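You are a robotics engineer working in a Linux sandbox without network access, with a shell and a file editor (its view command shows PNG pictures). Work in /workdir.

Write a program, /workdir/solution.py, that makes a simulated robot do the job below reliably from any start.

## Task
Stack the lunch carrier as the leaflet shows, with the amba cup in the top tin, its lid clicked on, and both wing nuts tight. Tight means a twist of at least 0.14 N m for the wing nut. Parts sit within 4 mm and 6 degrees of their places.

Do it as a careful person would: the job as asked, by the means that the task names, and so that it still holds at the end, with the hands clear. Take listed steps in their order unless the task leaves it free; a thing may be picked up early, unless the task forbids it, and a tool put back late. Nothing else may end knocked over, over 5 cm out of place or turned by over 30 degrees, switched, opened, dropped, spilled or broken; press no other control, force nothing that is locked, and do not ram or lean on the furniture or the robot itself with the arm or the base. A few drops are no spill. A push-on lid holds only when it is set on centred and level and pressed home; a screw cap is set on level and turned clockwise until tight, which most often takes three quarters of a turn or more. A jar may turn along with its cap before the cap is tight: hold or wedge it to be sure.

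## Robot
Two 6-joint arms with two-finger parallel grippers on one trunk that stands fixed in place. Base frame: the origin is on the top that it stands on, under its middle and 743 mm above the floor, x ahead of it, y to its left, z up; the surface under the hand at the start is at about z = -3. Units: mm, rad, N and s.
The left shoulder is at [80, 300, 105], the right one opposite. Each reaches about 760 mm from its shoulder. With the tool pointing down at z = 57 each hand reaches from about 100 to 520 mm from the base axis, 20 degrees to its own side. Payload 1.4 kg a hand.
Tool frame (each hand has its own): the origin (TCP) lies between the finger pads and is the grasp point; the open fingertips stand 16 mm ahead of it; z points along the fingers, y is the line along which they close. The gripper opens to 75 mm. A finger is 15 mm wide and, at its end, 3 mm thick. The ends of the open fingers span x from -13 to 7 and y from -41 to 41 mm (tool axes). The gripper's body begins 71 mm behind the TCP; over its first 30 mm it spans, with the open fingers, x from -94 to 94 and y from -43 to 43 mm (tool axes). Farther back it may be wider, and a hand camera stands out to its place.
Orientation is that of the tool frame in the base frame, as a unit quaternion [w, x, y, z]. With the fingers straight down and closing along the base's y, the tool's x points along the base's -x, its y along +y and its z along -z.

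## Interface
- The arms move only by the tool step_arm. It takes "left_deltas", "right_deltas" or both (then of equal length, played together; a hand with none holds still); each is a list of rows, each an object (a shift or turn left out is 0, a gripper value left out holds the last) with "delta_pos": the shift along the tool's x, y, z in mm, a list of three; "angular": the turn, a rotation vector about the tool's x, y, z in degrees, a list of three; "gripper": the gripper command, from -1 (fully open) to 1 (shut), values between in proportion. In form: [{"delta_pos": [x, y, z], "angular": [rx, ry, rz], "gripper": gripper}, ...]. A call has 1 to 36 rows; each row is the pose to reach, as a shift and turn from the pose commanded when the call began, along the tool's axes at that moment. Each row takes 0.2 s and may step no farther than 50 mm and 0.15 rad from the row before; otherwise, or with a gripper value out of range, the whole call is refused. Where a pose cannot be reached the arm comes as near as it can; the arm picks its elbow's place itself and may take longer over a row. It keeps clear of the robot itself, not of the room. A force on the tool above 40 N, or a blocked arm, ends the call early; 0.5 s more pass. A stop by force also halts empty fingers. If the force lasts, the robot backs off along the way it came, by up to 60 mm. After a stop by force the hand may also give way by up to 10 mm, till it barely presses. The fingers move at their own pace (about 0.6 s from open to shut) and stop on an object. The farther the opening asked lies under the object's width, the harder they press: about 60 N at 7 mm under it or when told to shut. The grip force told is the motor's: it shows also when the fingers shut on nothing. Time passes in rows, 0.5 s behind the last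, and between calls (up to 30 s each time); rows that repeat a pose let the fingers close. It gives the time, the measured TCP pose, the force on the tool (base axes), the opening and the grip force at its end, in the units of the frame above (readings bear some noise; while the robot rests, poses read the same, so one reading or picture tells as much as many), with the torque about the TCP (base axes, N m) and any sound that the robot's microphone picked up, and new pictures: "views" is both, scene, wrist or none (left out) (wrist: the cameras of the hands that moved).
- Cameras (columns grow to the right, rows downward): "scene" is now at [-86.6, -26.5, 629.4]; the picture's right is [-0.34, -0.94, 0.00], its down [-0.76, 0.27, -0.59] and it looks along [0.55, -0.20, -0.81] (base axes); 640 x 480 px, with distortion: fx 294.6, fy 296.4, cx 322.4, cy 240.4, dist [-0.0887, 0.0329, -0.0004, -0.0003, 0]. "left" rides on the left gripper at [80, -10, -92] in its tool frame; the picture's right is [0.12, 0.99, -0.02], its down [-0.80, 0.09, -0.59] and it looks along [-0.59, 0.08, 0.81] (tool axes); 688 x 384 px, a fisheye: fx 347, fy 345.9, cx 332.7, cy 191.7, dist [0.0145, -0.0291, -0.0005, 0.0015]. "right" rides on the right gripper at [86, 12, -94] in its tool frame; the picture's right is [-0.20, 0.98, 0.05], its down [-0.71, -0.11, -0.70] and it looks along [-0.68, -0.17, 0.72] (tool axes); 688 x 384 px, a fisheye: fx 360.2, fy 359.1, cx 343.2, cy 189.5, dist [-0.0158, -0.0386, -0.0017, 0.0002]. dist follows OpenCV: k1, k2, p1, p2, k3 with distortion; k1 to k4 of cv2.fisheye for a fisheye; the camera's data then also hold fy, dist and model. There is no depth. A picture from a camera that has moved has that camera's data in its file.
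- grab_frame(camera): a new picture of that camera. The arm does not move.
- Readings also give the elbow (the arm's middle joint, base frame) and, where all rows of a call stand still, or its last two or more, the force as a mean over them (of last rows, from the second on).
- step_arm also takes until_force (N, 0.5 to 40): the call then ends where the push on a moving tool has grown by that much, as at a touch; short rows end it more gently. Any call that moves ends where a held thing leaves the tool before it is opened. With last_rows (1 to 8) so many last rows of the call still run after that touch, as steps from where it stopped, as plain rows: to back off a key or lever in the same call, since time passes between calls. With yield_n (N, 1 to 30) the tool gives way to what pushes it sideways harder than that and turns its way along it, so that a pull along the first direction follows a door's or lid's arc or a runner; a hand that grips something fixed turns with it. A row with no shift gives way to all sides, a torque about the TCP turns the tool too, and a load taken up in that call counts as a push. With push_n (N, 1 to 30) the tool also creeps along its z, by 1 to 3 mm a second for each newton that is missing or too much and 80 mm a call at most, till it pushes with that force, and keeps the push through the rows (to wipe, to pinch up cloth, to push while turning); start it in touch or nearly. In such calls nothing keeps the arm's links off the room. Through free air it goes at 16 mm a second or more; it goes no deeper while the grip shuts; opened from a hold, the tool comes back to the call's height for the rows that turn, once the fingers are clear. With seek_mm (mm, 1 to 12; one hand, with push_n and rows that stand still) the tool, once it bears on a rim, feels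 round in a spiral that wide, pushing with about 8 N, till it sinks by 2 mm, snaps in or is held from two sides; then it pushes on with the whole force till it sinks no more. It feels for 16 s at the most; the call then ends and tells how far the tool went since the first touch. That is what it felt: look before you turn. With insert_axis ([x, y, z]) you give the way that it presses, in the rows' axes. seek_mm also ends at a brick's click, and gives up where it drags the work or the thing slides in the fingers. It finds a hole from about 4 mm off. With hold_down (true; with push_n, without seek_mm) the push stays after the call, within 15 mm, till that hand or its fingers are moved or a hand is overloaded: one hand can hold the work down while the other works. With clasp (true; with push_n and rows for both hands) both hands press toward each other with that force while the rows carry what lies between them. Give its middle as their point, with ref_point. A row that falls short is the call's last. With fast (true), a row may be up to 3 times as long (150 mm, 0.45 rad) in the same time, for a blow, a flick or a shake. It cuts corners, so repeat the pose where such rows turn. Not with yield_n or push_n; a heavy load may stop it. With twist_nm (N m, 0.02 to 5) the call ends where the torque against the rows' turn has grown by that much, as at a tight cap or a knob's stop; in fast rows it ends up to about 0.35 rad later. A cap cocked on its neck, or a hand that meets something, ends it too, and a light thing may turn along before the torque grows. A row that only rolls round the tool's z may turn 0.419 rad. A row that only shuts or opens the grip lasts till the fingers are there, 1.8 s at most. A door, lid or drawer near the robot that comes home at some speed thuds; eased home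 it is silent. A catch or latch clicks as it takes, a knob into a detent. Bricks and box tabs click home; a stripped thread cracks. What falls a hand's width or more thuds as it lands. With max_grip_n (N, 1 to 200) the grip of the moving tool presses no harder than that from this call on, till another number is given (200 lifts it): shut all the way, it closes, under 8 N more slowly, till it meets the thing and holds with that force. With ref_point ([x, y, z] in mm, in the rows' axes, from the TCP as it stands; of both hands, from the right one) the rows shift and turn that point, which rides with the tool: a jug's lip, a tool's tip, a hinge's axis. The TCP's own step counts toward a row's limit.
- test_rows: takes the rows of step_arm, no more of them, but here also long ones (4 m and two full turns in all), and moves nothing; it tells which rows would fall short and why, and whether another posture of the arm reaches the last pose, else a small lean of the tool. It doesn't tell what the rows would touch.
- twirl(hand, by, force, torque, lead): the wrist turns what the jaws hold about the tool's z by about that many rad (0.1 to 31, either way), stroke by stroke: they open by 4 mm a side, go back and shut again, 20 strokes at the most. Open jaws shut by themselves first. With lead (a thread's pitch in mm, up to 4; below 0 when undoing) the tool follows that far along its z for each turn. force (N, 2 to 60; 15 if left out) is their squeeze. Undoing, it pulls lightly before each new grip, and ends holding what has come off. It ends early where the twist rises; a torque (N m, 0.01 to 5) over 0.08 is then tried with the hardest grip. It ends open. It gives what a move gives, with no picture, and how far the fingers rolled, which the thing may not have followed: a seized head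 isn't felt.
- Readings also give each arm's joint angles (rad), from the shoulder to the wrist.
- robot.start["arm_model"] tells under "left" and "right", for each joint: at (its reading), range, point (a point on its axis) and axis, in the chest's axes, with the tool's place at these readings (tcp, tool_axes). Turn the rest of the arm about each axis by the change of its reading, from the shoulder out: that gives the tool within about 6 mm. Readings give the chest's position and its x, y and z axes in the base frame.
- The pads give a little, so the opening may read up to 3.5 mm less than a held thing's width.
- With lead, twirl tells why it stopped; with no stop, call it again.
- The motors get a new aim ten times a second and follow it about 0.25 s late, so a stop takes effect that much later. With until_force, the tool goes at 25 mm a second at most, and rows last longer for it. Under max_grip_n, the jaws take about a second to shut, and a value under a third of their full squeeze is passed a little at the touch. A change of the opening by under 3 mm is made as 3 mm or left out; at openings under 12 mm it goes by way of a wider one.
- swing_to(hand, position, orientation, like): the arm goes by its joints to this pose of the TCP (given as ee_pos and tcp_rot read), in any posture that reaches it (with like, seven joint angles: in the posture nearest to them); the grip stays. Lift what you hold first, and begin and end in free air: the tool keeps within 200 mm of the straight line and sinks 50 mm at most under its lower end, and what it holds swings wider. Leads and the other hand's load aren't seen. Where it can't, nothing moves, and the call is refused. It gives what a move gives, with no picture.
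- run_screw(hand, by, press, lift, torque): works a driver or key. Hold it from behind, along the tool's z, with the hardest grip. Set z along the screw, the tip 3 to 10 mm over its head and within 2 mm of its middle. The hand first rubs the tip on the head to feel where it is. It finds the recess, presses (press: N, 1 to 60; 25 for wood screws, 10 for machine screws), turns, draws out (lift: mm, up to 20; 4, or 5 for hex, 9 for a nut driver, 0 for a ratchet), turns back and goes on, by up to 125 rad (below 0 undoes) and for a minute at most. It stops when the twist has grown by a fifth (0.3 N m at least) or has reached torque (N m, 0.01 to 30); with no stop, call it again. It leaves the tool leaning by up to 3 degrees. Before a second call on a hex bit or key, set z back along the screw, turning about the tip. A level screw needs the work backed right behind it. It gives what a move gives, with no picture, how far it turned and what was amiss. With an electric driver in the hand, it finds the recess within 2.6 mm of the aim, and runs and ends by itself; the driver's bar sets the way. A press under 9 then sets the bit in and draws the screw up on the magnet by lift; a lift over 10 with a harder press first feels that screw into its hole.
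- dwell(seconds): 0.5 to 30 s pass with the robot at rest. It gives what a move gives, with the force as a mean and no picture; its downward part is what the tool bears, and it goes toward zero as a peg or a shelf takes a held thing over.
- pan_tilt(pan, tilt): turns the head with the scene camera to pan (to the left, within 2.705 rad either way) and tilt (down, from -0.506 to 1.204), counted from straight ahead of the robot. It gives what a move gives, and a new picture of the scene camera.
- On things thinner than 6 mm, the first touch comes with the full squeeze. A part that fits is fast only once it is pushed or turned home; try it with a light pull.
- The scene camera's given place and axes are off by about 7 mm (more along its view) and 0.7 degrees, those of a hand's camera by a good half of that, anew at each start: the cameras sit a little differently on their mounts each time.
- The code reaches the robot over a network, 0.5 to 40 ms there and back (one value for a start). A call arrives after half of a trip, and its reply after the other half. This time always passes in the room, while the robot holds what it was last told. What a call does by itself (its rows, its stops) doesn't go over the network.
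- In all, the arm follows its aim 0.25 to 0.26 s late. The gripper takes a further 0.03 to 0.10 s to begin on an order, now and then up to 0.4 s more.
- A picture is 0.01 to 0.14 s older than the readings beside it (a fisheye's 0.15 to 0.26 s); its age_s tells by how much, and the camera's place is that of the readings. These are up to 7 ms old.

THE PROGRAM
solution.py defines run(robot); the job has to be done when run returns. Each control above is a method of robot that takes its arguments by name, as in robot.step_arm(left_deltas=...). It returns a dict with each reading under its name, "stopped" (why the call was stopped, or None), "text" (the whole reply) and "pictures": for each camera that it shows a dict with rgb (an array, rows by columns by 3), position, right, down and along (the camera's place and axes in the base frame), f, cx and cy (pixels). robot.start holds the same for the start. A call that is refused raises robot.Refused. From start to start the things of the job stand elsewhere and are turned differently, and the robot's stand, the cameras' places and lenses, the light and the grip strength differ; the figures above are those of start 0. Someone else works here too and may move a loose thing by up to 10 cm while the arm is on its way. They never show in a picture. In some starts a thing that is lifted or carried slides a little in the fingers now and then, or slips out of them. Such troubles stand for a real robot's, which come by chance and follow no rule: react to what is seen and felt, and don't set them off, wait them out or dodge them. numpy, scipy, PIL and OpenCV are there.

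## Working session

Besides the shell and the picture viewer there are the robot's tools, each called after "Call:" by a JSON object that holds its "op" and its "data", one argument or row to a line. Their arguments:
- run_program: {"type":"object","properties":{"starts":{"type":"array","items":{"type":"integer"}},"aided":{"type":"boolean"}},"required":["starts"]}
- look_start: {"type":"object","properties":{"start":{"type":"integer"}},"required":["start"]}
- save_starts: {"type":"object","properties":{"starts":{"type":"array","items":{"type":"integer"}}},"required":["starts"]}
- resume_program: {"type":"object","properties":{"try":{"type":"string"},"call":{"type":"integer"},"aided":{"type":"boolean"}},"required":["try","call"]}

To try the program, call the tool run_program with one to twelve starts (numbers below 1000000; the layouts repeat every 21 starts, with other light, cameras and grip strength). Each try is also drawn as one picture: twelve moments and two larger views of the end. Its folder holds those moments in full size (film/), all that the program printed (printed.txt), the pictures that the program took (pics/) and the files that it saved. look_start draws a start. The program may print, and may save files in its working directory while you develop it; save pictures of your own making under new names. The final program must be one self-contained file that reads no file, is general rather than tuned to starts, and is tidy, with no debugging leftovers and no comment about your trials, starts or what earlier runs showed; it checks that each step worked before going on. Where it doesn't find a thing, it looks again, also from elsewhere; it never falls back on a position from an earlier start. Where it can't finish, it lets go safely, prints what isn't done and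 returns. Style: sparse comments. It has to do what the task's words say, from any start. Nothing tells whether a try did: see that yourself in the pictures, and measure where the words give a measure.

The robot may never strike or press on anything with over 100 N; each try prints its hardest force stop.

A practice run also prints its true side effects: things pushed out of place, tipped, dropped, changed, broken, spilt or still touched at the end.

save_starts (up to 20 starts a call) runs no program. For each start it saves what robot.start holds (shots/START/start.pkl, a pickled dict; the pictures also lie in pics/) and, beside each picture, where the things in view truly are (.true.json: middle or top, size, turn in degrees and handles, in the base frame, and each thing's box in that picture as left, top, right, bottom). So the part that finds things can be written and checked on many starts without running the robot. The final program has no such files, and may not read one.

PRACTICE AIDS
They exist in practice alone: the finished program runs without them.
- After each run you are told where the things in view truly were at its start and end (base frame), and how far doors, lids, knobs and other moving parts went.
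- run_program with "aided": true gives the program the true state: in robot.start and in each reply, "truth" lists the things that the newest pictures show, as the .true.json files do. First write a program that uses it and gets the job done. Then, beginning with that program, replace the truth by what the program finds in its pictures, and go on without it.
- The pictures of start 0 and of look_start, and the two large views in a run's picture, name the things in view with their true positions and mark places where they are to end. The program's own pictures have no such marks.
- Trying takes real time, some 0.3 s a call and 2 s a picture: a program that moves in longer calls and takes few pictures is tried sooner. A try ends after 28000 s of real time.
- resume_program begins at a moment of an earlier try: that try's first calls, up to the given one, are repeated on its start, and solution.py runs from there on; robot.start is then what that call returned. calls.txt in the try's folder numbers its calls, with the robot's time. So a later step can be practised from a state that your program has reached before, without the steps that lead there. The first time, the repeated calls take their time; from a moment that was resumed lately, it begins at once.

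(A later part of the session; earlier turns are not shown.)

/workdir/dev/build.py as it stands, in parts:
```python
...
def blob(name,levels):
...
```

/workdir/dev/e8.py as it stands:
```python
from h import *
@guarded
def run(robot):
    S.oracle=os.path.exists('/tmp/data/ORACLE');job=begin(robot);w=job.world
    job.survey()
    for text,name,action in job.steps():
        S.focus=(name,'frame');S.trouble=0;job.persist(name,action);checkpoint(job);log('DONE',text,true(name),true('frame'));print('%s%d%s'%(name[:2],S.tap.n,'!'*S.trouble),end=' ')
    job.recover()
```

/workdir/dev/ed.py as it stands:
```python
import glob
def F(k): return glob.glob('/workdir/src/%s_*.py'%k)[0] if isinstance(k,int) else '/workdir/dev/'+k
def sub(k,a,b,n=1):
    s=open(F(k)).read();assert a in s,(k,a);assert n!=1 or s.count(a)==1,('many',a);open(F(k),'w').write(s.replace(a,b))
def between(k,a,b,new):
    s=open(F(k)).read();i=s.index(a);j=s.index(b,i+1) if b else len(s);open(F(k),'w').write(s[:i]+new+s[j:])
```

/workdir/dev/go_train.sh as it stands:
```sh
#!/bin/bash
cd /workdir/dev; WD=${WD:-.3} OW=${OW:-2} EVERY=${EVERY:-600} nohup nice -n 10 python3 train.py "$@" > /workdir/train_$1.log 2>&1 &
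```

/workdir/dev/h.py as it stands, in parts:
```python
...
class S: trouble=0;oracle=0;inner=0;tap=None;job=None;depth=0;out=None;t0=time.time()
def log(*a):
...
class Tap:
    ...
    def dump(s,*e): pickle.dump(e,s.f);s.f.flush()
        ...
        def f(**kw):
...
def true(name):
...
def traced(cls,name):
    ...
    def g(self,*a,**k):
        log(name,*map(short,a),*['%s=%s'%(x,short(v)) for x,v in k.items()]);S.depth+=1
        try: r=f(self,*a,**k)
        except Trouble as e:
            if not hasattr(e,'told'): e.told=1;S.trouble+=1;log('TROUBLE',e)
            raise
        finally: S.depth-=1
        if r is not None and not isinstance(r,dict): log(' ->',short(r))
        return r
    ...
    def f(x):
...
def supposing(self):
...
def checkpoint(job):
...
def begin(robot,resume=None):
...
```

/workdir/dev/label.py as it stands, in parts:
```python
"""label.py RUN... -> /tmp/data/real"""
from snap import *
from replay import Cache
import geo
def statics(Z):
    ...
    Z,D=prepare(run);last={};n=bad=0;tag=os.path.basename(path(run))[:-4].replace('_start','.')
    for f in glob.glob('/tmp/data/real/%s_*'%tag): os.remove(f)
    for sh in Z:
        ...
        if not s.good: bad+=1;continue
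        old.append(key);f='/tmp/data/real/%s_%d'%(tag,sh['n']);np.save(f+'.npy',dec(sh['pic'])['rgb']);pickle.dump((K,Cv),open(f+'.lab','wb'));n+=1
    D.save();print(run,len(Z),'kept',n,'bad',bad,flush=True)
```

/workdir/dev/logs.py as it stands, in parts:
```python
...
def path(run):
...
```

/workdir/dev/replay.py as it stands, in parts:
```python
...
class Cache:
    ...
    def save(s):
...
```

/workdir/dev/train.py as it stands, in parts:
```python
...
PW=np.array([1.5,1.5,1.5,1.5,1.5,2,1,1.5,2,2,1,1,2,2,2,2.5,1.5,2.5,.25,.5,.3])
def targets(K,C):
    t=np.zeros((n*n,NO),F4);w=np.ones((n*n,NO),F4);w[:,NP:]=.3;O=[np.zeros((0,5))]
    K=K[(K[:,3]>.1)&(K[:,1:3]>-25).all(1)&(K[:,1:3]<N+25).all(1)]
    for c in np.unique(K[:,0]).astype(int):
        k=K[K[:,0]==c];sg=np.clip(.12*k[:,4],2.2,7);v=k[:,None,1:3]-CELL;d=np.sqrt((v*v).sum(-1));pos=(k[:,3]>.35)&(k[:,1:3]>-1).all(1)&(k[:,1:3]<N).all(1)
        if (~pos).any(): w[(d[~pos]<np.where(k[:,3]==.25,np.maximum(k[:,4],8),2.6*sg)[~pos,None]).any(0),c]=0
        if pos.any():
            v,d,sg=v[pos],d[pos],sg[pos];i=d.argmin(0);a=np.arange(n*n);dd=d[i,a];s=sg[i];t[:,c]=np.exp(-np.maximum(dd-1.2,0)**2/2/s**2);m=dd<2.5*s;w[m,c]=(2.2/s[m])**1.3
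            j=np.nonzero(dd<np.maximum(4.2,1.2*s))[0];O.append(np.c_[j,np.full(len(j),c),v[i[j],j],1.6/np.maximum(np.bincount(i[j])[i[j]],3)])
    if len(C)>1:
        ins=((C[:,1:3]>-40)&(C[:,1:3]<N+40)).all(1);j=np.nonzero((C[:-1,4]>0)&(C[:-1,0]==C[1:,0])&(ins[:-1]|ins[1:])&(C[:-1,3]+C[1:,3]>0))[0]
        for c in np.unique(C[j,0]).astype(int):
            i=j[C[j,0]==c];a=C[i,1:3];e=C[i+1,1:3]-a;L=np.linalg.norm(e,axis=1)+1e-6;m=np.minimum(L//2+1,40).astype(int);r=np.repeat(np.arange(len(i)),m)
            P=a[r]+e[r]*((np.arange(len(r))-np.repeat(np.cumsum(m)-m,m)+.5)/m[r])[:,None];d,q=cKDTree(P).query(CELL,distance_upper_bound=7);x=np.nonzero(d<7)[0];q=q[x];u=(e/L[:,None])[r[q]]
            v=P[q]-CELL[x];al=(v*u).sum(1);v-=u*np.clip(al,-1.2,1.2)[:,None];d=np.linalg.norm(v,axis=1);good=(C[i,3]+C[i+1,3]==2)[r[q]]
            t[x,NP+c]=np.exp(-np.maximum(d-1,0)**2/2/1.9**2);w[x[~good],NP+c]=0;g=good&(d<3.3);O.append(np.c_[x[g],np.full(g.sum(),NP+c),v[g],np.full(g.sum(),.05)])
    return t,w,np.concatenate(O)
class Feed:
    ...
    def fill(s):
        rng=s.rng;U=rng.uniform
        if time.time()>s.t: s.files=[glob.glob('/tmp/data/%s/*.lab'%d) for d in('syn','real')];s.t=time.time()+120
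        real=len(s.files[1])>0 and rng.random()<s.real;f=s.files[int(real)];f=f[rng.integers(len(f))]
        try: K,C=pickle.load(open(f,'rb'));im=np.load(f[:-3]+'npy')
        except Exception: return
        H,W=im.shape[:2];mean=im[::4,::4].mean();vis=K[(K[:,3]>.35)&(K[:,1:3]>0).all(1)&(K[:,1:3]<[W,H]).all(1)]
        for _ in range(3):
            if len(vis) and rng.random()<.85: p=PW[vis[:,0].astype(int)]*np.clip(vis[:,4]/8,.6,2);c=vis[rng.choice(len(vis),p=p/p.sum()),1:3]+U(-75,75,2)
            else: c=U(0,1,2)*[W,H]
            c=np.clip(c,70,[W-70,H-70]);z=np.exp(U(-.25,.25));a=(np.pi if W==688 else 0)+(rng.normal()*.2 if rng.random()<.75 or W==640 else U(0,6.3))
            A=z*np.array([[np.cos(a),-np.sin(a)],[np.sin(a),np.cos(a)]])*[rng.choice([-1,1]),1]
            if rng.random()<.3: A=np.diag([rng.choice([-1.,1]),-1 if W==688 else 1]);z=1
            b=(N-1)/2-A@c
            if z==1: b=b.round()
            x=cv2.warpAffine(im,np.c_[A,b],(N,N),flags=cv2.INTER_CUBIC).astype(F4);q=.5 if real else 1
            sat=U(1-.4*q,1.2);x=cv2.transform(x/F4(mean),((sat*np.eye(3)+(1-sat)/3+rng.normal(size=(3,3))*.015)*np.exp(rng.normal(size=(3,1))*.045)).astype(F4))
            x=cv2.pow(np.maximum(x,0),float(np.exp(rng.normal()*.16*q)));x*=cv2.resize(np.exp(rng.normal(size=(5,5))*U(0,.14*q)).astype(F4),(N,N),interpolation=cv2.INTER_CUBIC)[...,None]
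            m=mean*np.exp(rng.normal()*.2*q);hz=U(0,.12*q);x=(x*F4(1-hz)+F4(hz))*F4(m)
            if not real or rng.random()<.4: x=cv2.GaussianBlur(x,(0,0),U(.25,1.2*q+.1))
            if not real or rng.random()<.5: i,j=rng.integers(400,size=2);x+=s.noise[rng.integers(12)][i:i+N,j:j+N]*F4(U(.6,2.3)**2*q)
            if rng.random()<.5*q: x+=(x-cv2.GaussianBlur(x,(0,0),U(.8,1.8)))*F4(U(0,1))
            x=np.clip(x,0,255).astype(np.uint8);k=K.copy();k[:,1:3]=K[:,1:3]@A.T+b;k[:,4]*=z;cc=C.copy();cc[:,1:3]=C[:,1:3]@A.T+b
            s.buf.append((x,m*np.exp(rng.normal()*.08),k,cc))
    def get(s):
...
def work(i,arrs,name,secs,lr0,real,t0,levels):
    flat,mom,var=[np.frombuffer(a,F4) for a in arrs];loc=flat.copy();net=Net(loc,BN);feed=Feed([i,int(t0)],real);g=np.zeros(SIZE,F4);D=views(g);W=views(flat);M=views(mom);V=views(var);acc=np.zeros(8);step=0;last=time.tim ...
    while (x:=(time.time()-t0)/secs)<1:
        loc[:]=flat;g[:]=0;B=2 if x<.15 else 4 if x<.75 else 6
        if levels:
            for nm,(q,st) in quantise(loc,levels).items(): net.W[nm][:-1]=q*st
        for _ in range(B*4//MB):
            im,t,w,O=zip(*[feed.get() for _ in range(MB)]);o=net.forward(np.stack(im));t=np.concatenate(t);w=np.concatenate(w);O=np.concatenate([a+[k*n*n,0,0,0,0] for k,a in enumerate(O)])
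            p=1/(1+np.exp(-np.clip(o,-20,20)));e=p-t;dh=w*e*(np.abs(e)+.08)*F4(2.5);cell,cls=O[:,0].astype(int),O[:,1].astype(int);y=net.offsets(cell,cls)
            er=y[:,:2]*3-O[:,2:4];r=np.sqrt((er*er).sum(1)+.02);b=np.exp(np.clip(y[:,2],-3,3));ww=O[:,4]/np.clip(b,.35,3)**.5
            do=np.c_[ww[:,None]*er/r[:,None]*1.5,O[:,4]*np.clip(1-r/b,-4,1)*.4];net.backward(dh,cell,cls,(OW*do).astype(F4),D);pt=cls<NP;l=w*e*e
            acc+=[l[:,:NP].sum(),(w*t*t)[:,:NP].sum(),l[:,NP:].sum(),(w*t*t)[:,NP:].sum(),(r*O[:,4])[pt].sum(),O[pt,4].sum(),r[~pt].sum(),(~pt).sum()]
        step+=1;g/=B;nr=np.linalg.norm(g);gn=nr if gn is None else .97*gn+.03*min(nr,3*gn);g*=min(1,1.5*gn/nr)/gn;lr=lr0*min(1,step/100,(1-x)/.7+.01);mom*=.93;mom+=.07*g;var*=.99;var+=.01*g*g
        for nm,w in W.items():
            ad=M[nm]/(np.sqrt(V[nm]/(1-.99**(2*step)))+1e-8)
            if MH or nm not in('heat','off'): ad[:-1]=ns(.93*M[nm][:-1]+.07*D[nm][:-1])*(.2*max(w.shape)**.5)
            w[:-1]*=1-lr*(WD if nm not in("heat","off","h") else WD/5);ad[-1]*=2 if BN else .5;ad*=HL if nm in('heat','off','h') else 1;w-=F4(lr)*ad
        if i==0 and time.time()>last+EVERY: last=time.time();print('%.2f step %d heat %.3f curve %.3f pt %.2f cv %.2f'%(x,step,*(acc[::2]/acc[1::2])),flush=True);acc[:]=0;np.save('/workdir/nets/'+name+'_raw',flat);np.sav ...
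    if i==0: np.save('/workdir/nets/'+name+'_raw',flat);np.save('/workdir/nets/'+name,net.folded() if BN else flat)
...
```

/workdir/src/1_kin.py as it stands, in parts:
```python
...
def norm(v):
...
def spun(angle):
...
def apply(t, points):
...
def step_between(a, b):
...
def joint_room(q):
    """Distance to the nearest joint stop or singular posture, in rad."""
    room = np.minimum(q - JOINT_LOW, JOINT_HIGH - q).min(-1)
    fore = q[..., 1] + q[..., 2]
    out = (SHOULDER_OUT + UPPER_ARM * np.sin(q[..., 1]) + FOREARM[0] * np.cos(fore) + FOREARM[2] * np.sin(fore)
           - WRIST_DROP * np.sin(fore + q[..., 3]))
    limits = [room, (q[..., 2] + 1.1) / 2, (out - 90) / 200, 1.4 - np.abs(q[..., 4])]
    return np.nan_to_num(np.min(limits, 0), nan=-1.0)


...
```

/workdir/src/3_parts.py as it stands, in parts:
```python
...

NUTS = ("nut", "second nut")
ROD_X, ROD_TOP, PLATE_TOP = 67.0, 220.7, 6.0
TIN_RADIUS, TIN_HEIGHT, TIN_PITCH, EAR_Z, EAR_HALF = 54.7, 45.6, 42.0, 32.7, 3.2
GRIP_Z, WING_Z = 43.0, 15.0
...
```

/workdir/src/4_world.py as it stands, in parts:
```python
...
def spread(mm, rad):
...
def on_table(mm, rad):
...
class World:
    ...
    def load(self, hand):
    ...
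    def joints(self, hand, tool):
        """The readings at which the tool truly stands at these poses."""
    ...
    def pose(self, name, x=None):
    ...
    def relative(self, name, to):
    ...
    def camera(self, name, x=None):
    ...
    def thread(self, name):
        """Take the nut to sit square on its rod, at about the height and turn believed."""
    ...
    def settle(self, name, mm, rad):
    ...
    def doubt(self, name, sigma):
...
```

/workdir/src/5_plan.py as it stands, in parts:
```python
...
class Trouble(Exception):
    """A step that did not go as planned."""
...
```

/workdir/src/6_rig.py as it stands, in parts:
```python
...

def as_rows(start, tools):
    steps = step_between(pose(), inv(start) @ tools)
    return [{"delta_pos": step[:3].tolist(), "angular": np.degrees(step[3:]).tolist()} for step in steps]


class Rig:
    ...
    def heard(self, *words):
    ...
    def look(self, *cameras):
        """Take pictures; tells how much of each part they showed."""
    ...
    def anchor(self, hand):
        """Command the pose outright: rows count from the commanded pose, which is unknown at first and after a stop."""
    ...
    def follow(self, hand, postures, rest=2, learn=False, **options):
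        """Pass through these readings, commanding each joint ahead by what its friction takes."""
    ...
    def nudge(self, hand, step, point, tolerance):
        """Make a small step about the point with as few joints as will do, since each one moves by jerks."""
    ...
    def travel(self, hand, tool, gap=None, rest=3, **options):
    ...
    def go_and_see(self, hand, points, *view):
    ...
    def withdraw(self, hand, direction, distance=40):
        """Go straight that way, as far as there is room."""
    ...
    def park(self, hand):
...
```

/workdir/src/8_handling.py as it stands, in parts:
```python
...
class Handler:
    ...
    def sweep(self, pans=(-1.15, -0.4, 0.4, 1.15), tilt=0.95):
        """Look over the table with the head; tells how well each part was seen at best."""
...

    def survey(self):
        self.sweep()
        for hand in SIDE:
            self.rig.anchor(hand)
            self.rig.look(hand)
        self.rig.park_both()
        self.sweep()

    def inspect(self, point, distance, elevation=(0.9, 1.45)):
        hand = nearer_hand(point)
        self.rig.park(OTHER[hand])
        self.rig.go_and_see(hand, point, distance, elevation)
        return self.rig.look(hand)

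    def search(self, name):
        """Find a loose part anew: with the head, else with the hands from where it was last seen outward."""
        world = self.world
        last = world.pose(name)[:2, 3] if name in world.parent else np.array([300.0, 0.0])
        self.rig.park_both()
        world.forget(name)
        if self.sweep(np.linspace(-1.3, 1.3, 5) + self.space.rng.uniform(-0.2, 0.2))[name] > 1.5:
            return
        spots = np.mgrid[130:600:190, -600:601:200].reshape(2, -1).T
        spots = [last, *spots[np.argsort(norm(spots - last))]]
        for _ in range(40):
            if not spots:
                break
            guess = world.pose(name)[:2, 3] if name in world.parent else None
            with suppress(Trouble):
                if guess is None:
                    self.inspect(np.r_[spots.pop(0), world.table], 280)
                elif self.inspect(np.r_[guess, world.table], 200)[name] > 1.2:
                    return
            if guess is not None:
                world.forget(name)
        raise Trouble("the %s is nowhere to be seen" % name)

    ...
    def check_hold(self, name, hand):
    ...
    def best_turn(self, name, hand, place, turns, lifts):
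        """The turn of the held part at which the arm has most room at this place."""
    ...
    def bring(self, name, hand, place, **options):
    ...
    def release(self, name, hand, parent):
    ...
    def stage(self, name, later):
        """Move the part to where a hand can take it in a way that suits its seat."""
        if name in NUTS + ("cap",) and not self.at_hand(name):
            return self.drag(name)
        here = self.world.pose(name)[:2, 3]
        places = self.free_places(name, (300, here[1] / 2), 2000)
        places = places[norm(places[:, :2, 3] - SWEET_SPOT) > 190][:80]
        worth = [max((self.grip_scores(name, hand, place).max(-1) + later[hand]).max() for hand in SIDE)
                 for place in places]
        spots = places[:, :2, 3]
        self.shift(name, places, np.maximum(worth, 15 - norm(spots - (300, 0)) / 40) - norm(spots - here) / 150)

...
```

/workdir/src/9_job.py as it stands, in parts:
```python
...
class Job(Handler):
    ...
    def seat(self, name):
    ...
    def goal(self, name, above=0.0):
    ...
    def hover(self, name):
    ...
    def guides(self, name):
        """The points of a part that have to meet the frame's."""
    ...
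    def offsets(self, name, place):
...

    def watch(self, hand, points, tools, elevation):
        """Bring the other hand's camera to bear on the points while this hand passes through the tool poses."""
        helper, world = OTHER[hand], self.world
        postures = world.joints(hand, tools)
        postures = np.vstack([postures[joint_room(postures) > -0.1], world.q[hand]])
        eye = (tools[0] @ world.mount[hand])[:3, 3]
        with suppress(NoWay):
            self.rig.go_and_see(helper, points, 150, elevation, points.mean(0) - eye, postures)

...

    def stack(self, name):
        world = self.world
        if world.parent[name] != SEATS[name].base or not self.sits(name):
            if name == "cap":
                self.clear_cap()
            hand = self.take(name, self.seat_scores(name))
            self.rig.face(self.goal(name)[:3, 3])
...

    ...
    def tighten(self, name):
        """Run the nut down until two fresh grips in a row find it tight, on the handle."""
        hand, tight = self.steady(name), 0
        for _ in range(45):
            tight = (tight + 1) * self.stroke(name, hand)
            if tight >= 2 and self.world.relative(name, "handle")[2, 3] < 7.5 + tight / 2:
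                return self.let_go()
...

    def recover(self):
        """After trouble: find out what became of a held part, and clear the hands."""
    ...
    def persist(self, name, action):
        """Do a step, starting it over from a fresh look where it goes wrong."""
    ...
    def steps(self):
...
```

```bash
cd /workdir/dev; python3 - <<'EOF'
from ed import *
sub(1,'''    limits = [room, (q[..., 2] + 1.1) / 2, (out - 90) / 200, 1.4 - np.abs(q[..., 4])]
''','''    sideways = np.abs(q[..., 4])
    limits = [room, (q[..., 2] + 1.1) / 2, (out - 90) / 200, 1.4 - sideways, np.maximum(-0.24 - q[..., 3], 1.05 - sideways)]
''')
sub(1,'Distance to the nearest joint stop or singular posture, in rad.','Distance to the nearest joint stop, singular posture or fold of the wrist, in rad.')
between(9,'    def watch(','    def stack(','''    def watch(self, hand, points, tools, elevation, eyes=()):
        """Bring the other hand's camera to bear on the points while this hand passes through the tool poses."""
        helper, world = OTHER[hand], self.world
        postures = world.joints(hand, tools)
        postures = np.vstack([postures[joint_room(postures) > -0.1], world.q[hand]])
        sights = points.mean(0) - np.array([tools[0] @ world.mount[hand], *eyes])[:, :3, 3]
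        with suppress(NoWay):
            self.rig.go_and_see(helper, points, 150, elevation, sights, postures)

    def study(self, name, hand, target):
        """Look at the held part over its guides from two sides with the other hand, and leave that hand watching."""
        rig, world, entry = self.rig, self.world, self.entry(name)
        low, high, eyes = (0.15, 0.55), (0.8, 1.2), []
        world.doubt("frame", on_table(3, 0.03))
        world.doubt(name, spread(2, 0.04))
        for elevation in [high] if name in ("cup", "cap") else [low] * 4 if name in NUTS else [high, low, low]:
            tools = np.array([target(z) for z in (entry + 4, self.hover(name), entry / 2, 0)]) @ world.relative(hand, name)
            self.watch(hand, apply(target(entry + 12), self.guides(name)), tools, elevation, eyes)
            eyes.append(world.camera(OTHER[hand]))
            if rig.look(OTHER[hand])[name] > 0.8 and len(eyes) > 1:
                break
        rig.look(hand)
        self.check_hold(name, hand)

    def align(self, name, hand, target):
        """Look and nudge until the held part's guides stand over their places; target gives the part's pose."""
        rig, world = self.rig, self.world
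        centre = pose(self.guides(name).mean(0))
        tolerance = spread((0.5, 0.5, 1.5), (0.03, 0.03, 0.008 if len(self.guides(name)) > 1 else 0.2))
        for within in (*np.arange(0.8, 1.4, 0.05), 2, 3, 4):
            world.doubt(name, spread(0.15, 0.003))
            rig.look(hand, OTHER[hand])
            self.check_hold(name, hand)
            off = self.offsets(name, target())
            if norm(off[:, :2]).max() < within and np.abs(off[:, 2]).max() < within + 1.5:
                return
            rig.nudge(hand, step_between(world.pose(name) @ centre, target() @ centre),
                      (world.pose(name) @ centre)[:3, 3], tolerance)
        raise Trouble("the %s does not come over its place" % name)

    def present(self, name, hand):
        """Hold the part just over its guides, in view of both hands. Gives its pose at any height over the seat."""
        rig, world = self.rig, self.world
        entry, start = self.entry(name), self.hover(name)
        spin = self.best_turn(name, hand, self.goal(name), GRIPS[name].seat_turns, (0, entry / 2, start))

        def target(above):
            return self.goal(name, above) @ spin

        for _ in range(3):
            rig.travel(hand, target(start) @ world.relative(hand, name))
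            world.doubt("frame", on_table(3, 0.03))
            world.doubt(name, spread(2, 0.04))
            rig.look("scene", hand)
            self.check_hold(name, hand)
            if norm(self.offsets(name, target(start))).max() < 25:
                break
        self.study(name, hand, target)
        self.bring(name, hand, target(entry + 8), mm=6, learn=True)
        return target

    def entered(self, name, hand, target):
        self.world.doubt("frame", spread((0.5, 0.5, 0.1), 0.004))
        self.world.doubt(name, spread(0.5, 0.02))
        self.rig.look(hand, OTHER[hand])
        off = self.offsets(name, target(self.entry(name)))
        return off[:, 2].max() < -min(2.5, self.entry(name) / 2) and norm(off[:, :2]).max() < 4

    def feel_round(self, name, hand, place):
        """Circle and twist a little while bearing lightly on the guides."""
        time = np.arange(33)
        size = np.interp(time, (0, 4, 28, 32), (0.5, 1.5, 2.8, 0))
        twist = 0.015 * (len(self.guides(name)) - 1) * size * np.sin(0.8 * time)
        places = pose(rot(2, 0.52 * time)[..., 0] * size[:, None]) @ place @ spun(twist)
        self.rig.follow(hand, self.world.joints(hand, places @ self.world.relative(hand, name)))

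    def engage(self, name, hand, target):
        """Try once to start the held part on its guides; tells whether it went on."""
        entry = self.entry(name)
        inside = max(entry - 7, -2)
        self.align(name, hand, partial(target, entry + 4))
        self.bring(name, hand, target(inside), mm=3)
        if not self.entered(name, hand, target):
            self.feel_round(name, hand, target(inside))
        if name in NUTS and self.entered(name, hand, target):
            self.study(name, hand, target)
        return self.entered(name, hand, target)

    def insert(self, name, hand):
        rig, world = self.rig, self.world
        target, entry = self.present(name, hand), self.entry(name)
        for attempt in range(7):
            if self.engage(name, hand, target):
                break
            self.bring(name, hand, target(entry + 8), mm=5)
            if attempt % 2:
                self.study(name, hand, target)
        else:
            raise Trouble("the %s does not go on" % name)
        for height in [*np.arange(entry - 25, 8, -25), 4, -2]:
            if height < entry - 9:
                self.bring(name, hand, target(height), mm=6)
                world.doubt("frame", spread((1, 1, 0.1), (0.005, 0.005, 0.02)))
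                world.doubt(name, spread(0.5, 0.02))
                rig.look(hand, OTHER[hand])
        self.release(name, hand, SEATS[name].base)
        world.settle("frame", 2, 0.02)
        if name in NUTS:
            world.thread(name)
        rig.withdraw(hand, UP)
        rig.look(hand, OTHER[hand])
        if rig.heard("thud"):
            raise Trouble("the %s fell" % name)

''')
sub(9,'''        """Run the nut down until two fresh grips in a row find it tight, on the handle."""
''','''        """Run the nut down until two fresh grips in a row find it tight, on the handle."""
        if self.world.parent[name] != "frame":
            self.twists[name] = []
            self.stack(name)
''')
between(8,'    def survey(','    def inspect(','''    def survey(self):
        """Look over the table with the arms in three places, as they hide much of it; then seek what is missing."""
        rig = self.rig
        self.sweep()
        for hand in SIDE:
            rig.anchor(hand)
            rig.look(hand)
        for place in (lifted, parked):
            for hand in SIDE:
                with suppress(Trouble):
                    rig.travel(hand, place(hand))
                rig.look(hand)
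            self.sweep()
        for name in PARTS:
            if name not in self.world.parent:
                with suppress(Trouble):
                    self.search(name)

''')
sub(8,'''        if self.sweep(np.linspace(-1.3, 1.3, 5) + self.space.rng.uniform(-0.2, 0.2))[name] > 1.5:
            return
        spots = np.mgrid[130:600:190, -600:601:200].reshape(2, -1).T
''','''        seen = self.sweep(np.linspace(-1.3, 1.3, 5) + self.space.rng.uniform(-0.2, 0.2))[name]
        if seen > 1.5 and name not in SMALL:
            return
        spots = np.mgrid[130:600:190, -700:701:200].reshape(2, -1).T
''')
sub(8,'if name in NUTS + ("cap",) and not self.at_hand','if name in SMALL and not self.at_hand')
sub(3,'NUTS = ("nut", "second nut")\n','NUTS = ("nut", "second nut")\nSMALL = NUTS + ("cap",)\n')
sub(6,'''def as_rows(''','''def lifted(hand):
    return pose((320, 300 * SIDE[hand], 290), aim(0, 1.0))


def as_rows(''')
EOF
python3 build.py; cat fakes.sh; echo 2600 > /tmp/data/LIMIT; ./fakes.sh 0 3 5 8 14 17 2>&1 | cut -c1-220
```

```text
404337
#!/bin/bash
cd /workdir/dev; echo "${@:-$(seq 0 20)}" | tr ' ' '\n' | timeout 570 xargs -P2 -n1 python3 fake.py 2>&1 | sort -n | cut -c1-200
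0 re62! 832 picks 3 [314.  -0.] 89 cpu92 {'no free way for the right arm'}
3 gr60! se64!!! 894 picks 4 [292.  60.] 89 cpu66 {'no free way for the left arm', 'no place to look from'}
5 gr60! 834 picks 2 [314.  -0.] 89 cpu72 {'no free way for the left arm'}
8 gr60! bl54! 863 picks 3 [314.  20.] 89 cpu81 {'no free way for the left arm', 'no free way for the right arm'}
14 re61!! 844 picks 3 [314.  40.] 89 cpu68 {'no free way for the left arm', 'no place to look from'}
17 re83! nu74! 869 picks 4 [336. -40.] 89 cpu87 {'no free way for the right arm'}
```

```bash
cd /workdir/dev; cat fake.py | cut -c1-220; ls /tmp/data/fake | head -3; for i in 0 5 8 14; do grep -a -B4 TROUBLE /tmp/data/fake/*$i*/trace.txt 2>/dev/null | cut -c1-150 | head -5; done
```

```text
"""Planner check with a perfect fake robot: fake.py starts..."""
from h import *
import json,glob,h
def truth(s):
    T={}
    for f in glob.glob('/workdir/shots/%d/pics/*.true.json'%s):
        for t in json.load(open(f))['things']:
            if t['name'] in NAMES: T[NAMES[t['name']],tuple(t['centre'])]=t
    return list(T.values())
ALL=dict.fromkeys(PARTS,3.)
def send(self,hand,postures,gap=None,**k):
    w=self.world;S.tap.n+=1
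    if np.isnan(postures).any(): raise Trouble('out of reach')
    if gap is not None:
        f=sys._getframe()
        while gap==0 and f.f_code.co_name not in('pick','stroke','steady','drag'): f=f.f_back
        w.gap[hand]=gap or (GRIPS[f.f_locals['name']].width*w.scale if f.f_code.co_name=='pick' else 20*(f.f_code.co_name!='drag'))
    return {}
def follow(self,hand,postures,rest=2,learn=False,**k):
    w=self.world;send(self,hand,postures,**k);before=w.pose(hand);w.q[hand]=postures[-1];n=w.held(hand)
    if sys._getframe(1).f_code.co_name=='wind':
        a=-step_between(before,w.pose(hand))[5];S.turned[n]+=a;w.local[n]=w.local[n]@raised(-a*.155);return {hand+'_moment':(0,0,.09+.5*max(S.turned[n]-S.seat,0))}
    return {}
Rig.reaches=lambda *a:True;Rig.send=send;Rig.follow=follow;Rig.anchor=lambda s,hd:s.adrift.discard(hd)
def look(s,*a):
    S.tap.n+=len(a);return ALL
FB=Space.find_board;Rig.look=look;Rig.gaze=lambda s,*a:look(s,1);Rig.push=lambda s,*a:setattr(s,'sounds','snap');Space.find_board=lambda s:0;Handler.search=lambda s,n:0
_rel=Handler.release
def release(s,name,hand,parent):
    _rel(s,name,hand,parent)
    if parent!='table': s.world.local[name][2,3]=s.seat(name)[2,3]
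Handler.release=release
_route=Space.route
def route(s,*a,**k):
    try: return _route(s,*a,**k)
    except NoWay:
        d=s.world.detect;s.world.detect=None;pickle.dump((s,a,k),open('/tmp/data/noway_%s_%d.pkl'%(S.out.name.split('start')[1].split('/')[0],S.tap.n),'wb'));s.world.detect=d;raise
Space.route=route
def setup(s):
    class R: start=pickle.load(open('/workdir/shots/%d/start.pkl'%(s%21),'rb'))
    S.tap=types.SimpleNamespace(n=0,t=0,truth=truth(s%21),dump=lambda *a:None);os.makedirs('/tmp/data/fake/999_start%d'%s,exist_ok=True);S.out=open('/tmp/data/fake/999_start%d/trace.txt'%s,'w');S.turned=dict.fromkeys(NUT
    job=Job(R);w=job.world;oracle(w,S.tap.truth);oracle(w,S.tap.truth);job.space.rng=np.random.default_rng(s)
    for t in S.tap.truth:
        if 'leaflet' in t['name']:
            Rm=rot(2,np.radians(t['yaw']));c=np.array(t['centre']);Rm=Rm if Rm[:,1]@c>0 else Rm@rot(2,np.pi)
            B=pose((*(c-Rm[:,1]*t['size'][1]/2)[:2],w.table),Rm);w.board_points=apply(B,np.outer(np.linspace(-.48,.48,50)*t['size'][0],(1,0,0)));FB(job.space)
    return job
if __name__=='__main__':
  for s in map(int,sys.argv[1:]):
    job=setup(s);t0=time.process_time();o=[]
    try:
        job.survey()
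        for text,name,action in job.steps():
            n=S.tap.n;S.trouble=0;job.persist(name,action);o.append('%s%d%s'%(name[:2],S.tap.n-n,'!'*S.trouble))
        job.recover()
    except Trouble as e: o.append('FAIL %s'%e)
    except Exception: o.append('FAIL '+' '.join([l for l in traceback.format_exc().split('\n') if l and not l.startswith('    ')][-2:]))
    T=open(S.out.name).read();F=job.world.pose('frame')
    print(s,' '.join(x for x in o if '!' in x or 'FAIL' in x),S.tap.n,'picks',T.count('.pick ')-10,F[:2,3].round(),int(np.degrees(bearing(F[:3,0]))%180),'cpu%d'%(time.process_time()-t0),set(l.split('TROUBLE ')[1] for l i
999_start0
999_start1
999_start10
/tmp/data/fake/999_start0/trace.txt-  87    0.0 .......travel right T[ 383. -105.  290.]/117 75
/tmp/data/fake/999_start0/trace.txt-  89    0.0 .....watch left [[314.  -63.  216.8] [314.1  63.  216.8]] A(4, 4, 4) (0.15,0.55) (T[ 377. -170.  401.]
/tmp/data/fake/999_start0/trace.txt-  89    0.0 ......go_and_see right [[314.  -63.  216.8] [314.1  63.  216.8]] 150 (0.15,0.55) [[  85.4 -108.5  -41.
/tmp/data/fake/999_start0/trace.txt-  89    0.0 .......travel right T[142. -48. 261.]/-155 75
/tmp/data/fake/999_start0/trace.txt:  89    0.0 ........TROUBLE no free way for the right arm
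/tmp/data/fake/999_start5/trace.txt- 128    0.0 .......travel left T[336. 102. 317.]/-144 75
/tmp/data/fake/999_start5/trace.txt- 130    0.0 .....watch right [[314.1  64.8 219.6] [314.  -65.1 219.6]] A(4, 4, 4) (0.15,0.55) (T[293. 162. 423.]/-
/tmp/data/fake/999_start5/trace.txt- 130    0.0 ......go_and_see left [[314.1  64.8 219.6] [314.  -65.1 219.6]] 150 (0.15,0.55) [[  72.2  128.6  -41.9
/tmp/data/fake/999_start5/trace.txt- 130    0.0 .......travel left T[149.  47. 345.]/179 75
/tmp/data/fake/999_start5/trace.txt: 130    0.0 ........TROUBLE no free way for the left arm
/tmp/data/fake/999_start8/trace.txt- 131    0.0 .......travel right T[ 275. -143.  417.]/134 75
/tmp/data/fake/999_start8/trace.txt- 133    0.0 .....watch left [[314.  -46.4 224.8] [314.1  86.2 224.8]] A(4, 4, 4) (0.15,0.55) (T[ 211. -187.  522.]
/tmp/data/fake/999_start8/trace.txt- 133    0.0 ......go_and_see right [[314.  -46.4 224.8] [314.1  86.2 224.8]] 150 (0.15,0.55) [[ 131.4  -38.7  -43.
/tmp/data/fake/999_start8/trace.txt- 133    0.0 .......travel right T[122. -32. 304.]/-179 75
/tmp/data/fake/999_start8/trace.txt: 133    0.0 ........TROUBLE no free way for the right arm
  61    0.0 ....travel right T[269.  65. 247.]/-124
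  64    0.0 ....study red right fn
  64    0.0 .....watch right [[314.  -23.6 219.6] [314.1 103.4 219.6]] A(4, 4, 4) (0.8,1.2) ()
  64    0.0 ......go_and_see left [[314.  -23.6 219.6] [314.1 103.4 219.6]] 150 (0.8,1.2) [[131.4  67.7 -40.1]] A(5, 6)
  64    0.0 .......TROUBLE no place to look from
```

```bash
cd /workdir/dev; python3 - <<'EOF'
from ed import *
sub(9,'else [high, low, low]:','else [high, low]:')
sub(9,'''            eyes.append(world.camera(OTHER[hand]))
            if rig.look(OTHER[hand])[name] > 0.8 and len(eyes) > 1:
                break
''','''            if rig.look(OTHER[hand])[name] > 0.8 and eyes:
                break
            if name in NUTS:
                eyes.append(world.camera(OTHER[hand]))
''')
EOF
python3 build.py; cat evalnet.py | cut -c1-260; cat net.py | cut -c1-240; cat /tmp/data/label30.log; ls /tmp/data/syn | wc -l; ls /tmp/data/real | wc -l
```

```text
404356
from replay import *
def ev(runs):
  A={}
  for run in runs:
    C=Cache(run);tag=os.path.basename(path(run))[:-4].replace('_start','.')
    for f in glob.glob('/tmp/data/real/%s_*.lab'%tag):
        n=int(f.split('_')[-1][:-4]);K,_=pickle.load(open(f,'rb'));im=np.load(f[:-3]+'npy',mmap_mode='r');sc=im.shape[1]==640
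        if n not in C.d: C.d[n]=C.D(np.array(im),not sc).astype(np.float32);C.new+=1
        F=C.d[n]
        for c in range(20):
            a=A.setdefault((sc,c),dict(n=0,hit=0,fp=0,e=[],im=0));a['im']+=1;k=K[K[:,0]==c];d=F[(F[:,0]==c)&(F[:,3]>.35)];D=norm(k[:,None,1:3]-d[:,1:3]);near=D<np.maximum(.5*k[:,4:5],5)
            pos=(k[:,3]>.35)&(k[:,1:3]>0).all(1)&(k[:,1:3]<im.shape[1::-1]).all(1);a['n']+=pos.sum();a['hit']+=near[pos].any(1).sum();a['fp']+=((~near.any(0))&(d[:,3]>.45)).sum()
            a['e']+=[D[i].min() for i in np.nonzero(pos&near.any(1))[0]]
    C.save()
  for sc in(0,1): print('scene' if sc else 'hand',' | '.join('%s %d%% fp%.0f e%.1f'%(CLASSES[c],100*a['hit']/max(a['n'],1),100*a['fp']/a['im'],np.median(a['e'] or [0])) for (s,c),a in A.items() if s==sc))
if __name__=='__main__': ev(sys.argv[1:])
"""Small U-Net in numpy with manual gradients."""
import numpy as np
from scipy.linalg.blas import sgemm
F4=np.float32
NP,NC=21,6;NO=NP+NC
CH=[20,40,56,56,48];ENC=[1,2,2,2,1];DEC=[0,2,1,1];HID=80
def shapes():
    S={'in':(48,CH[0])}
    for l,c in enumerate(CH):
        if l: S['d%d'%l]=(4*CH[l-1],c)
        for i in range(ENC[l]): S['e%d%d'%(l,i)]=(9*c,c)
    for l in(3,2,1):
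        S['u%d'%l]=(CH[l+1],4*CH[l])
        for i in range(DEC[l]): S['f%d%d'%(l,i)]=(9*CH[l],CH[l])
    S['h']=(CH[1],HID);S['heat']=(HID,NO);S['off']=(HID,3*NO)
    return S
S=shapes();SIZE=sum((a+1)*b for a,b in S.values())
def views(flat):
    W={};i=0
    for n,(a,b) in S.items(): W[n]=flat[i:i+(a+1)*b].reshape(a+1,b);i+=(a+1)*b
    return W
def init(flat):
    rng=np.random.default_rng(0)
    for n,w in views(flat).items():
        w[:-1]=rng.normal(size=w[:-1].shape)*(2/(len(w)-1))**.5*dict(e=.3,f=.3,u=.4).get(n[0],1);w[-1]=0
        if n in('heat','off'): w*=.05
        if n=='heat': w[-1]=-5
class G:
    def __init__(s,n,h,w,c):
        s.m=n*(h+1)*(w+1);s.buf=np.zeros((s.m+2*w+4,c),F4);s.b=s.buf[w+2:w+2+s.m];s.g=s.b.reshape(n,h+1,w+1,c);s.v=s.g[:,:h,:w];s.dim=n,h,w,c
        s.sh=[s.buf[a*(w+1)+b:][:s.m].T for a in range(3) for b in range(3)]
    def pad(s): s.g[:,-1]=0;s.g[:,:,-1]=0
class Net:
    def __init__(s,flat,bn=False): s.W=views(flat);s.pool={};s.bn=bn;s.st={};s.run={}
    def act(s,n,y):
        y.pad()
        if s.bn:
            b,h,w,c=y.dim;cnt=b*h*w;z=s.get('z'+n,y.dim);Y=y.b.reshape(-1,(w+1)*c);Z=z.b.reshape(Y.shape);m=(np.ones(len(Y),F4)@Y).reshape(-1,c).sum(0)/cnt
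            v=np.maximum(np.einsum('ij,ij->j',Y,Y).reshape(-1,c).sum(0)/cnt-m*m,0);r=1/np.sqrt(v+1e-3);np.subtract(Y,np.tile(m,w+1),out=Z);np.multiply(Z,np.tile(r,w+1),out=Y);Y+=np.tile(s.W[n][-1],w+1);y.pad()
            s.st[n]=r,z;new=np.array([m,v,s.W[n][-1]]);s.run[n]=.99*s.run.get(n,new)+.01*new
        np.maximum(y.b,0,out=y.b);return y
    def unact(s,n,g):
        r,z=s.st[n];b,h,w,c=g.dim;cnt=b*h*w;Y=g.b.reshape(-1,(w+1)*c);Z=z.b.reshape(Y.shape);m=(np.ones(len(Y),F4)@Y).reshape(-1,c).sum(0)
        Z*=np.tile(np.einsum('ij,ij->j',Y,Z).reshape(-1,c).sum(0)*r*r/cnt,w+1);Y-=Z;Y-=np.tile(m/cnt,w+1);Y*=np.tile(r,w+1);g.pad();return m
    def folded(s):
        flat=np.concatenate([w.ravel() for w in s.W.values()]);W=views(flat)
        for n,(m,v,b) in s.run.items():
            w=W[n];r=1/np.sqrt(v+1e-3);c=len(r);w[:-1]*=r;w[-1]+=(b-m)*r
            if n[0] in'ef': w[4*c:5*c]+=np.diag(r-1)
        return flat
    def get(s,key,dim):
        g=s.pool.get(key)
        if g is None or g.dim!=dim: g=s.pool[key]=G(*dim)
        return g
    def conv(s,n,x):
        w=s.W[n];c=x.dim[3];y=s.get(n,x.dim);np.add(x.b,w[-1],out=y.b);o=y.b.T
        for k in range(9): sgemm(1.,w[k*c:k*c+c].T,x.sh[k],1.,o,overwrite_c=1)
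        s.act(n,y);s.tape.append(('c',n,x,y));return y
    def lin(s,n,a,dim):
        w=s.W[n];y=s.get(n,dim);o=a@w[:-1];np.add(o.reshape(dim),w[-1],out=y.v);return s.act(n,y)
    def forward(s,im):
        n,h,w,_=im.shape;s.tape=[];p=np.pad(im,((0,0),(1,1),(1,1),(0,0)),mode='edge');st=p.strides
        a=np.lib.stride_tricks.as_strided(p,(n,h//2,w//2,4,12),(st[0],2*st[1],2*st[2],st[1],st[3])).reshape(-1,48)
        x=s.lin('in',a,(n,h//2,w//2,CH[0]));s.tape.append(('i','in',a,x));skip=[]
        for l,c in enumerate(CH):
            if l:
                _,h,w,c0=x.dim;a=x.v.reshape(n,h//2,2,w//2,2*c0).transpose(0,1,3,2,4).reshape(-1,4*c0);y=s.lin('d%d'%l,a,(n,h//2,w//2,c));s.tape.append(('d','d%d'%l,(a,x),y));x=y
            for i in range(ENC[l]): x=s.conv('e%d%d'%(l,i),x)
            skip.append(x)
        for l in(3,2,1):
            nm='u%d'%l;_,h,w,c0=x.dim;a=x.v.reshape(-1,c0);o=a@s.W[nm][:-1]+s.W[nm][-1];y=s.get(nm,skip[l].dim)
            np.add(o.reshape(n,h,w,2,-1).transpose(0,1,3,2,4).reshape(y.dim),skip[l].v,out=y.v);np.maximum(y.b,0,out=y.b);s.tape.append(('u',nm,(a,x,l),y));x=y
            for i in range(DEC[l]): x=s.conv('f%d%d'%(l,i),x)
        s.x=x;s.a=x.v.reshape(-1,CH[1]);f=s.a@s.W['h'][:-1];f+=s.W['h'][-1];s.f=np.maximum(f,0,out=f);o=f@s.W['heat'][:-1];o+=s.W['heat'][-1]
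        return o
    def offsets(s,cell,cls):
        return (s.f[cell]@s.W['off'][:-1]+s.W['off'][-1]).reshape(-1,NO,3)[np.arange(len(cell)),cls]
    def backward(s,dh,cell,cls,do,D):
        W=s.W
        def lin(n,a,d,back=True):
            D[n][:-1]+=a.T@d;D[n][-1]+=np.ones(len(d),F4)@d
            if back: return d@W[n][:-1].T
        df=lin('heat',s.f,dh);u,iv=np.unique(cell,return_inverse=True);z=np.zeros((len(u),NO,3),F4);z[iv,cls]=do;df[u]+=lin('off',s.f[u],z.reshape(len(u),3*NO));df*=s.f>0
        flip=0
        def fresh(dim):
            nonlocal flip;flip=1-flip;return s.get(('g',dim,flip),dim)
        g=fresh(s.x.dim);g.v[:]=lin('h',s.a,df).reshape(g.dim);sk={}
        for kind,n,x,y in s.tape[::-1]:
            g.b*=y.b>0
            if s.bn and kind!='u': D[n][-1]+=s.unact(n,g)
            if kind=='c':
                c=x.dim[3];w=W[n];d=D[n];o=fresh(x.dim);o.b[:]=g.b;gt=g.b.T;d[-1]+=np.ones(g.m,F4)@g.b
                for k in range(9):
                    sgemm(1.,gt,x.sh[k],1.,d[k*c:k*c+c].T,trans_b=1,overwrite_c=1);sgemm(1.,np.asfortranarray(w[k*c:k*c+c]),g.sh[8-k],1.,o.b.T,overwrite_c=1)
            elif kind=='u':
                a,x,l=x;sk[l]=g.v.copy();b,h,w,c=x.dim;o=fresh(x.dim);o.v[:]=lin(n,a,sk[l].reshape(b,h,2,w,-1).transpose(0,1,3,2,4).reshape(b*h*w,-1)).reshape(o.dim)
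            elif kind=='d':
                a,x=x;b,h,w,c=y.dim;t=lin(n,a,g.v.reshape(-1,c));o=fresh(x.dim);o.v[:]=t.reshape(b,h,w,2,-1).transpose(0,1,3,2,4).reshape(o.dim);l=int(n[1])-1
                if l in sk: o.v+=sk[l]
            else: lin(n,x,g.v.reshape(len(x),-1),False);o=None
            g=o
def prepare(rgb):
    x=rgb.astype(F4);return 2*np.sqrt(x/F4(x.mean()+5))-2
if __name__=='__main__':
    import time
    print(SIZE);flat=np.zeros(SIZE,F4);init(flat);N=Net(flat,True);rng=np.random.default_rng(1);im=rng.normal(size=(2,64,64,3)).astype(F4)
    R=rng.normal(size=(2*16*16,NO)).astype(F4);cell=np.array([3,50,50,300]);cls=np.array([1,2,5,20]);R2=rng.normal(size=(4,3)).astype(F4)*10
    L=lambda:float(((N.forward(im)+5).astype(float)*R).sum()+(N.offsets(cell,cls)*R2).sum())
    g=np.zeros(SIZE,F4);L();N.backward(R,cell,cls,R2,views(g))
    for n in S:
        d=views(g)[n];e=d/np.linalg.norm(d)*.004;w=N.W[n];w+=e;a=L();w-=2*e;b=L();w+=e;print(n,round((a-b)/2/(d*e).sum(),3),end='; ')
    for mb in(4,8):
        im=rng.normal(size=(mb,192,192,3)).astype(F4);R=rng.normal(size=(mb*48*48,NO)).astype(F4);t=time.time()
        for i in range(20): N.forward(im);N.backward(R,cell,cls,R2,views(g))
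        print(mb,(time.time()-t)/20/mb)
030.50 1201 kept 479 bad 26
030.51 590 kept 304 bad 54
030.54 590 kept 352 bad 13
030.55 673 kept 366 bad 6
18000
18368
```

```bash
cd /workdir/dev; grep -a -o 'train.py.*' <(ps aux | grep '[t]rain.py' | head -1); mkdir -p /tmp/data/held; python3 - <<'EOF'
from ed import *
sub('label.py',"if __name__=='__main__':","DIR=os.environ.get('DIR','real')\nif __name__=='__main__':")
sub('label.py',"glob.glob('/tmp/data/real/%s_*'%tag)","glob.glob('/tmp/data/%s/%s_*'%(DIR,tag))")
sub('label.py',"f='/tmp/data/real/%s_%d'%(tag,sh['n'])","f='/tmp/data/%s/%s_%d'%(DIR,tag,sh['n'])")
sub('label.py',"    D.save();print","    D.save();phases.update(tag);print")
sub('label.py',"import geo","import geo,phases")
EOF
cat > phases.py <<'EOF'
"""phase of each labelled picture -> /tmp/data/phases.pkl"""
import re,glob,pickle,os,sys
F='/tmp/data/phases.pkl'
def update(tag):
    P=pickle.load(open(F,'rb')) if os.path.exists(F) else {};st=[]
    for l in open('/workdir/runs/%s/trace.txt'%tag.replace('.','_start'),errors='ignore'):
        m=re.match(r' *(\d+) +\S+ (\.*)(\w+) ?(.*)',l)
        if not m: continue
        st=st[:len(m[2])]+[m[3]+' '+m[4][:10]]
        if m[3]=='see':
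            s='|'.join(st);small=re.search(r'(insert|pick|search|drag) (nut|second|cap)',s)
            P['%s_%s'%(tag,m[1])]='scene' if 'see scene' in s else ('nutinsert' if small else 'insert') if 'insert' in s else 'nutpick' if small else 'pick' if 'pick' in s else 'tighten' if 'stroke' in s else 'other'
    pickle.dump(P,open(F+'~','wb'));os.rename(F+'~',F)
if __name__=='__main__':
    import collections
    files=[os.path.basename(f)[:-4] for f in glob.glob('/tmp/data/real/*.lab')]
    for tag in {f.split('_')[0] for f in files}:
        try: update(tag)
        except OSError as e: print(e)
    P=pickle.load(open(F,'rb'));print(collections.Counter(P.get(f) for f in files))
EOF
python3 phases.py; (DIR=held nohup python3 label.py 030.53 030.57 > /tmp/data/labelh.log 2>&1 &) 
```

```text
train.py d c 14400 1.5e-3 0.75 2
Counter({'insert': 2583, 'tighten': 2079, 'scene': 1306, 'pick': 1230, 'nutpick': 791, 'nutinsert': 640, 'other': 555})
```

```bash
cd /workdir/dev; python3 - <<'EOF'
from ed import *
sub('train.py','''s.t=time.time()+120
        real=len(s.files[1])>0 and rng.random()<s.real;f=s.files[int(real)];f=f[rng.integers(len(f))]
''','''s.t=time.time()+240;P=pickle.load(open('/tmp/data/phases.pkl','rb'));s.ph=[P.get(f[15:-4],'other') for f in s.files[1]];s.cum=np.cumsum([PHASE[p] for p in s.ph])
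        real=rng.random()<s.real;i=np.searchsorted(s.cum,U(0,s.cum[-1])) if real else rng.integers(len(s.files[0]));f=s.files[int(real)][i];pw=PW.copy()
        if real: pw[FOCUS.get(s.ph[i],[])]*=2.5
''')
sub('train.py','p=PW[vis','p=pw[vis')
sub('train.py','def targets(','''PHASE=dict(insert=2,nutinsert=4,nutpick=3,pick=1.5,scene=1.5,tighten=.7,other=1.3)
FOCUS=dict(insert=[4,5,9],nutinsert=[5,15,16,17],nutpick=[13,15,16,17],scene=[13,15])
def targets(''')
sub('train.py','B=2 if x<.15 else 4 if x<.75 else 6','B=4 if x<.6 else 7')
sub('train.py',"last=time.time();gn=None","last=time.time();gn=None;ema=flat.copy()")
sub('train.py',"        if i==0 and time.time()>last+EVERY: last=time.time();","        if i==0: ema+=(flat-ema)/min(step,700)\n        if i==0 and time.time()>last+EVERY: last=time.time();np.save('/workdir/nets/'+name+'_ema',ema);")
open('e8.py','w').write('''from h import *
flag=lambda n:os.path.exists('/tmp/data/'+n)
def extra(job,hand):
    with job.world.supposing(): job.rig.look(hand)
def collecting():
    study,pick=Job.study,Handler.pick;U=np.random.default_rng().uniform;done={}
    def more(s,name,hand,target):
        done[name]=done.get(name,0)+1;e=s.entry(name);eyes=[]
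        for _ in range((5 if name in NUTS else 1 if name in('cup','cap','lid') else 2)*(done[name]<2+(name in NUTS))):
            tools=np.array([target(z) for z in(e+4,s.hover(name))])@s.world.relative(hand,name);el=U(.1,.5 if name in NUTS else 1.1)
            s.watch(hand,apply(target(e+12),s.guides(name)),tools,(el,el+.15),eyes[-1:]);extra(s,OTHER[hand]);eyes.append(s.world.camera(OTHER[hand]))
        return study(s,name,hand,target)
    def round_about(s,name,hand,grip):
        if name in SMALL and (name,) not in done:
            done[name,]=1;s.rig.park(OTHER[hand]);sights=[]
            for _ in range(6 if name in NUTS else 3):
                el=U(.5,1.3);p=s.world.pose(name)[:3,3]
                with suppress(NoWay): s.rig.go_and_see(hand,p,U(120,230),(el,el+.15),sights[-2:]);extra(s,hand);sights.append(p-s.world.camera(hand)[:3,3])
        return pick(s,name,hand,grip)
    Job.study,Handler.pick=more,round_about
@guarded
def run(robot):
    S.oracle=flag('ORACLE');job=begin(robot);w=job.world;quick=flag('QUICK')
    if flag('COLLECT'): collecting()
    job.survey();print('survey%d'%S.tap.n,*set(PARTS)-set(w.parent),end=' ')
    for text,name,action in job.steps():
        if quick and 'tight' in text: continue
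        S.focus=(name,'frame');S.trouble=0;job.persist(name,action);checkpoint(job);log('DONE',text,true(name),true('frame'));print('%s%d%s'%(name[:2],S.tap.n,'!'*S.trouble),end=' ')
    job.recover()
''')
sub('h.py',"e.told=1;S.trouble+=1;","e.told=1;S.trouble+=not isinstance(e,NoWay);")
EOF
tail -1 ../train_d.log; pkill -f '[t]rain.py'; sleep 1; ./go_train.sh e d 46800 1.3e-3 0.8 2; sleep 45; cat ../train_e.log; ps aux | grep -c '[t]rain.py'; touch /tmp/data/QUICK /tmp/data/COLLECT; cat ../solution.py
```

```text
0.54 step 14049 heat 0.559 curve 0.308 pt 1.99 cv 0.86
3
import sys
sys.path.insert(0,'/workdir/dev')
from e8 import run
```

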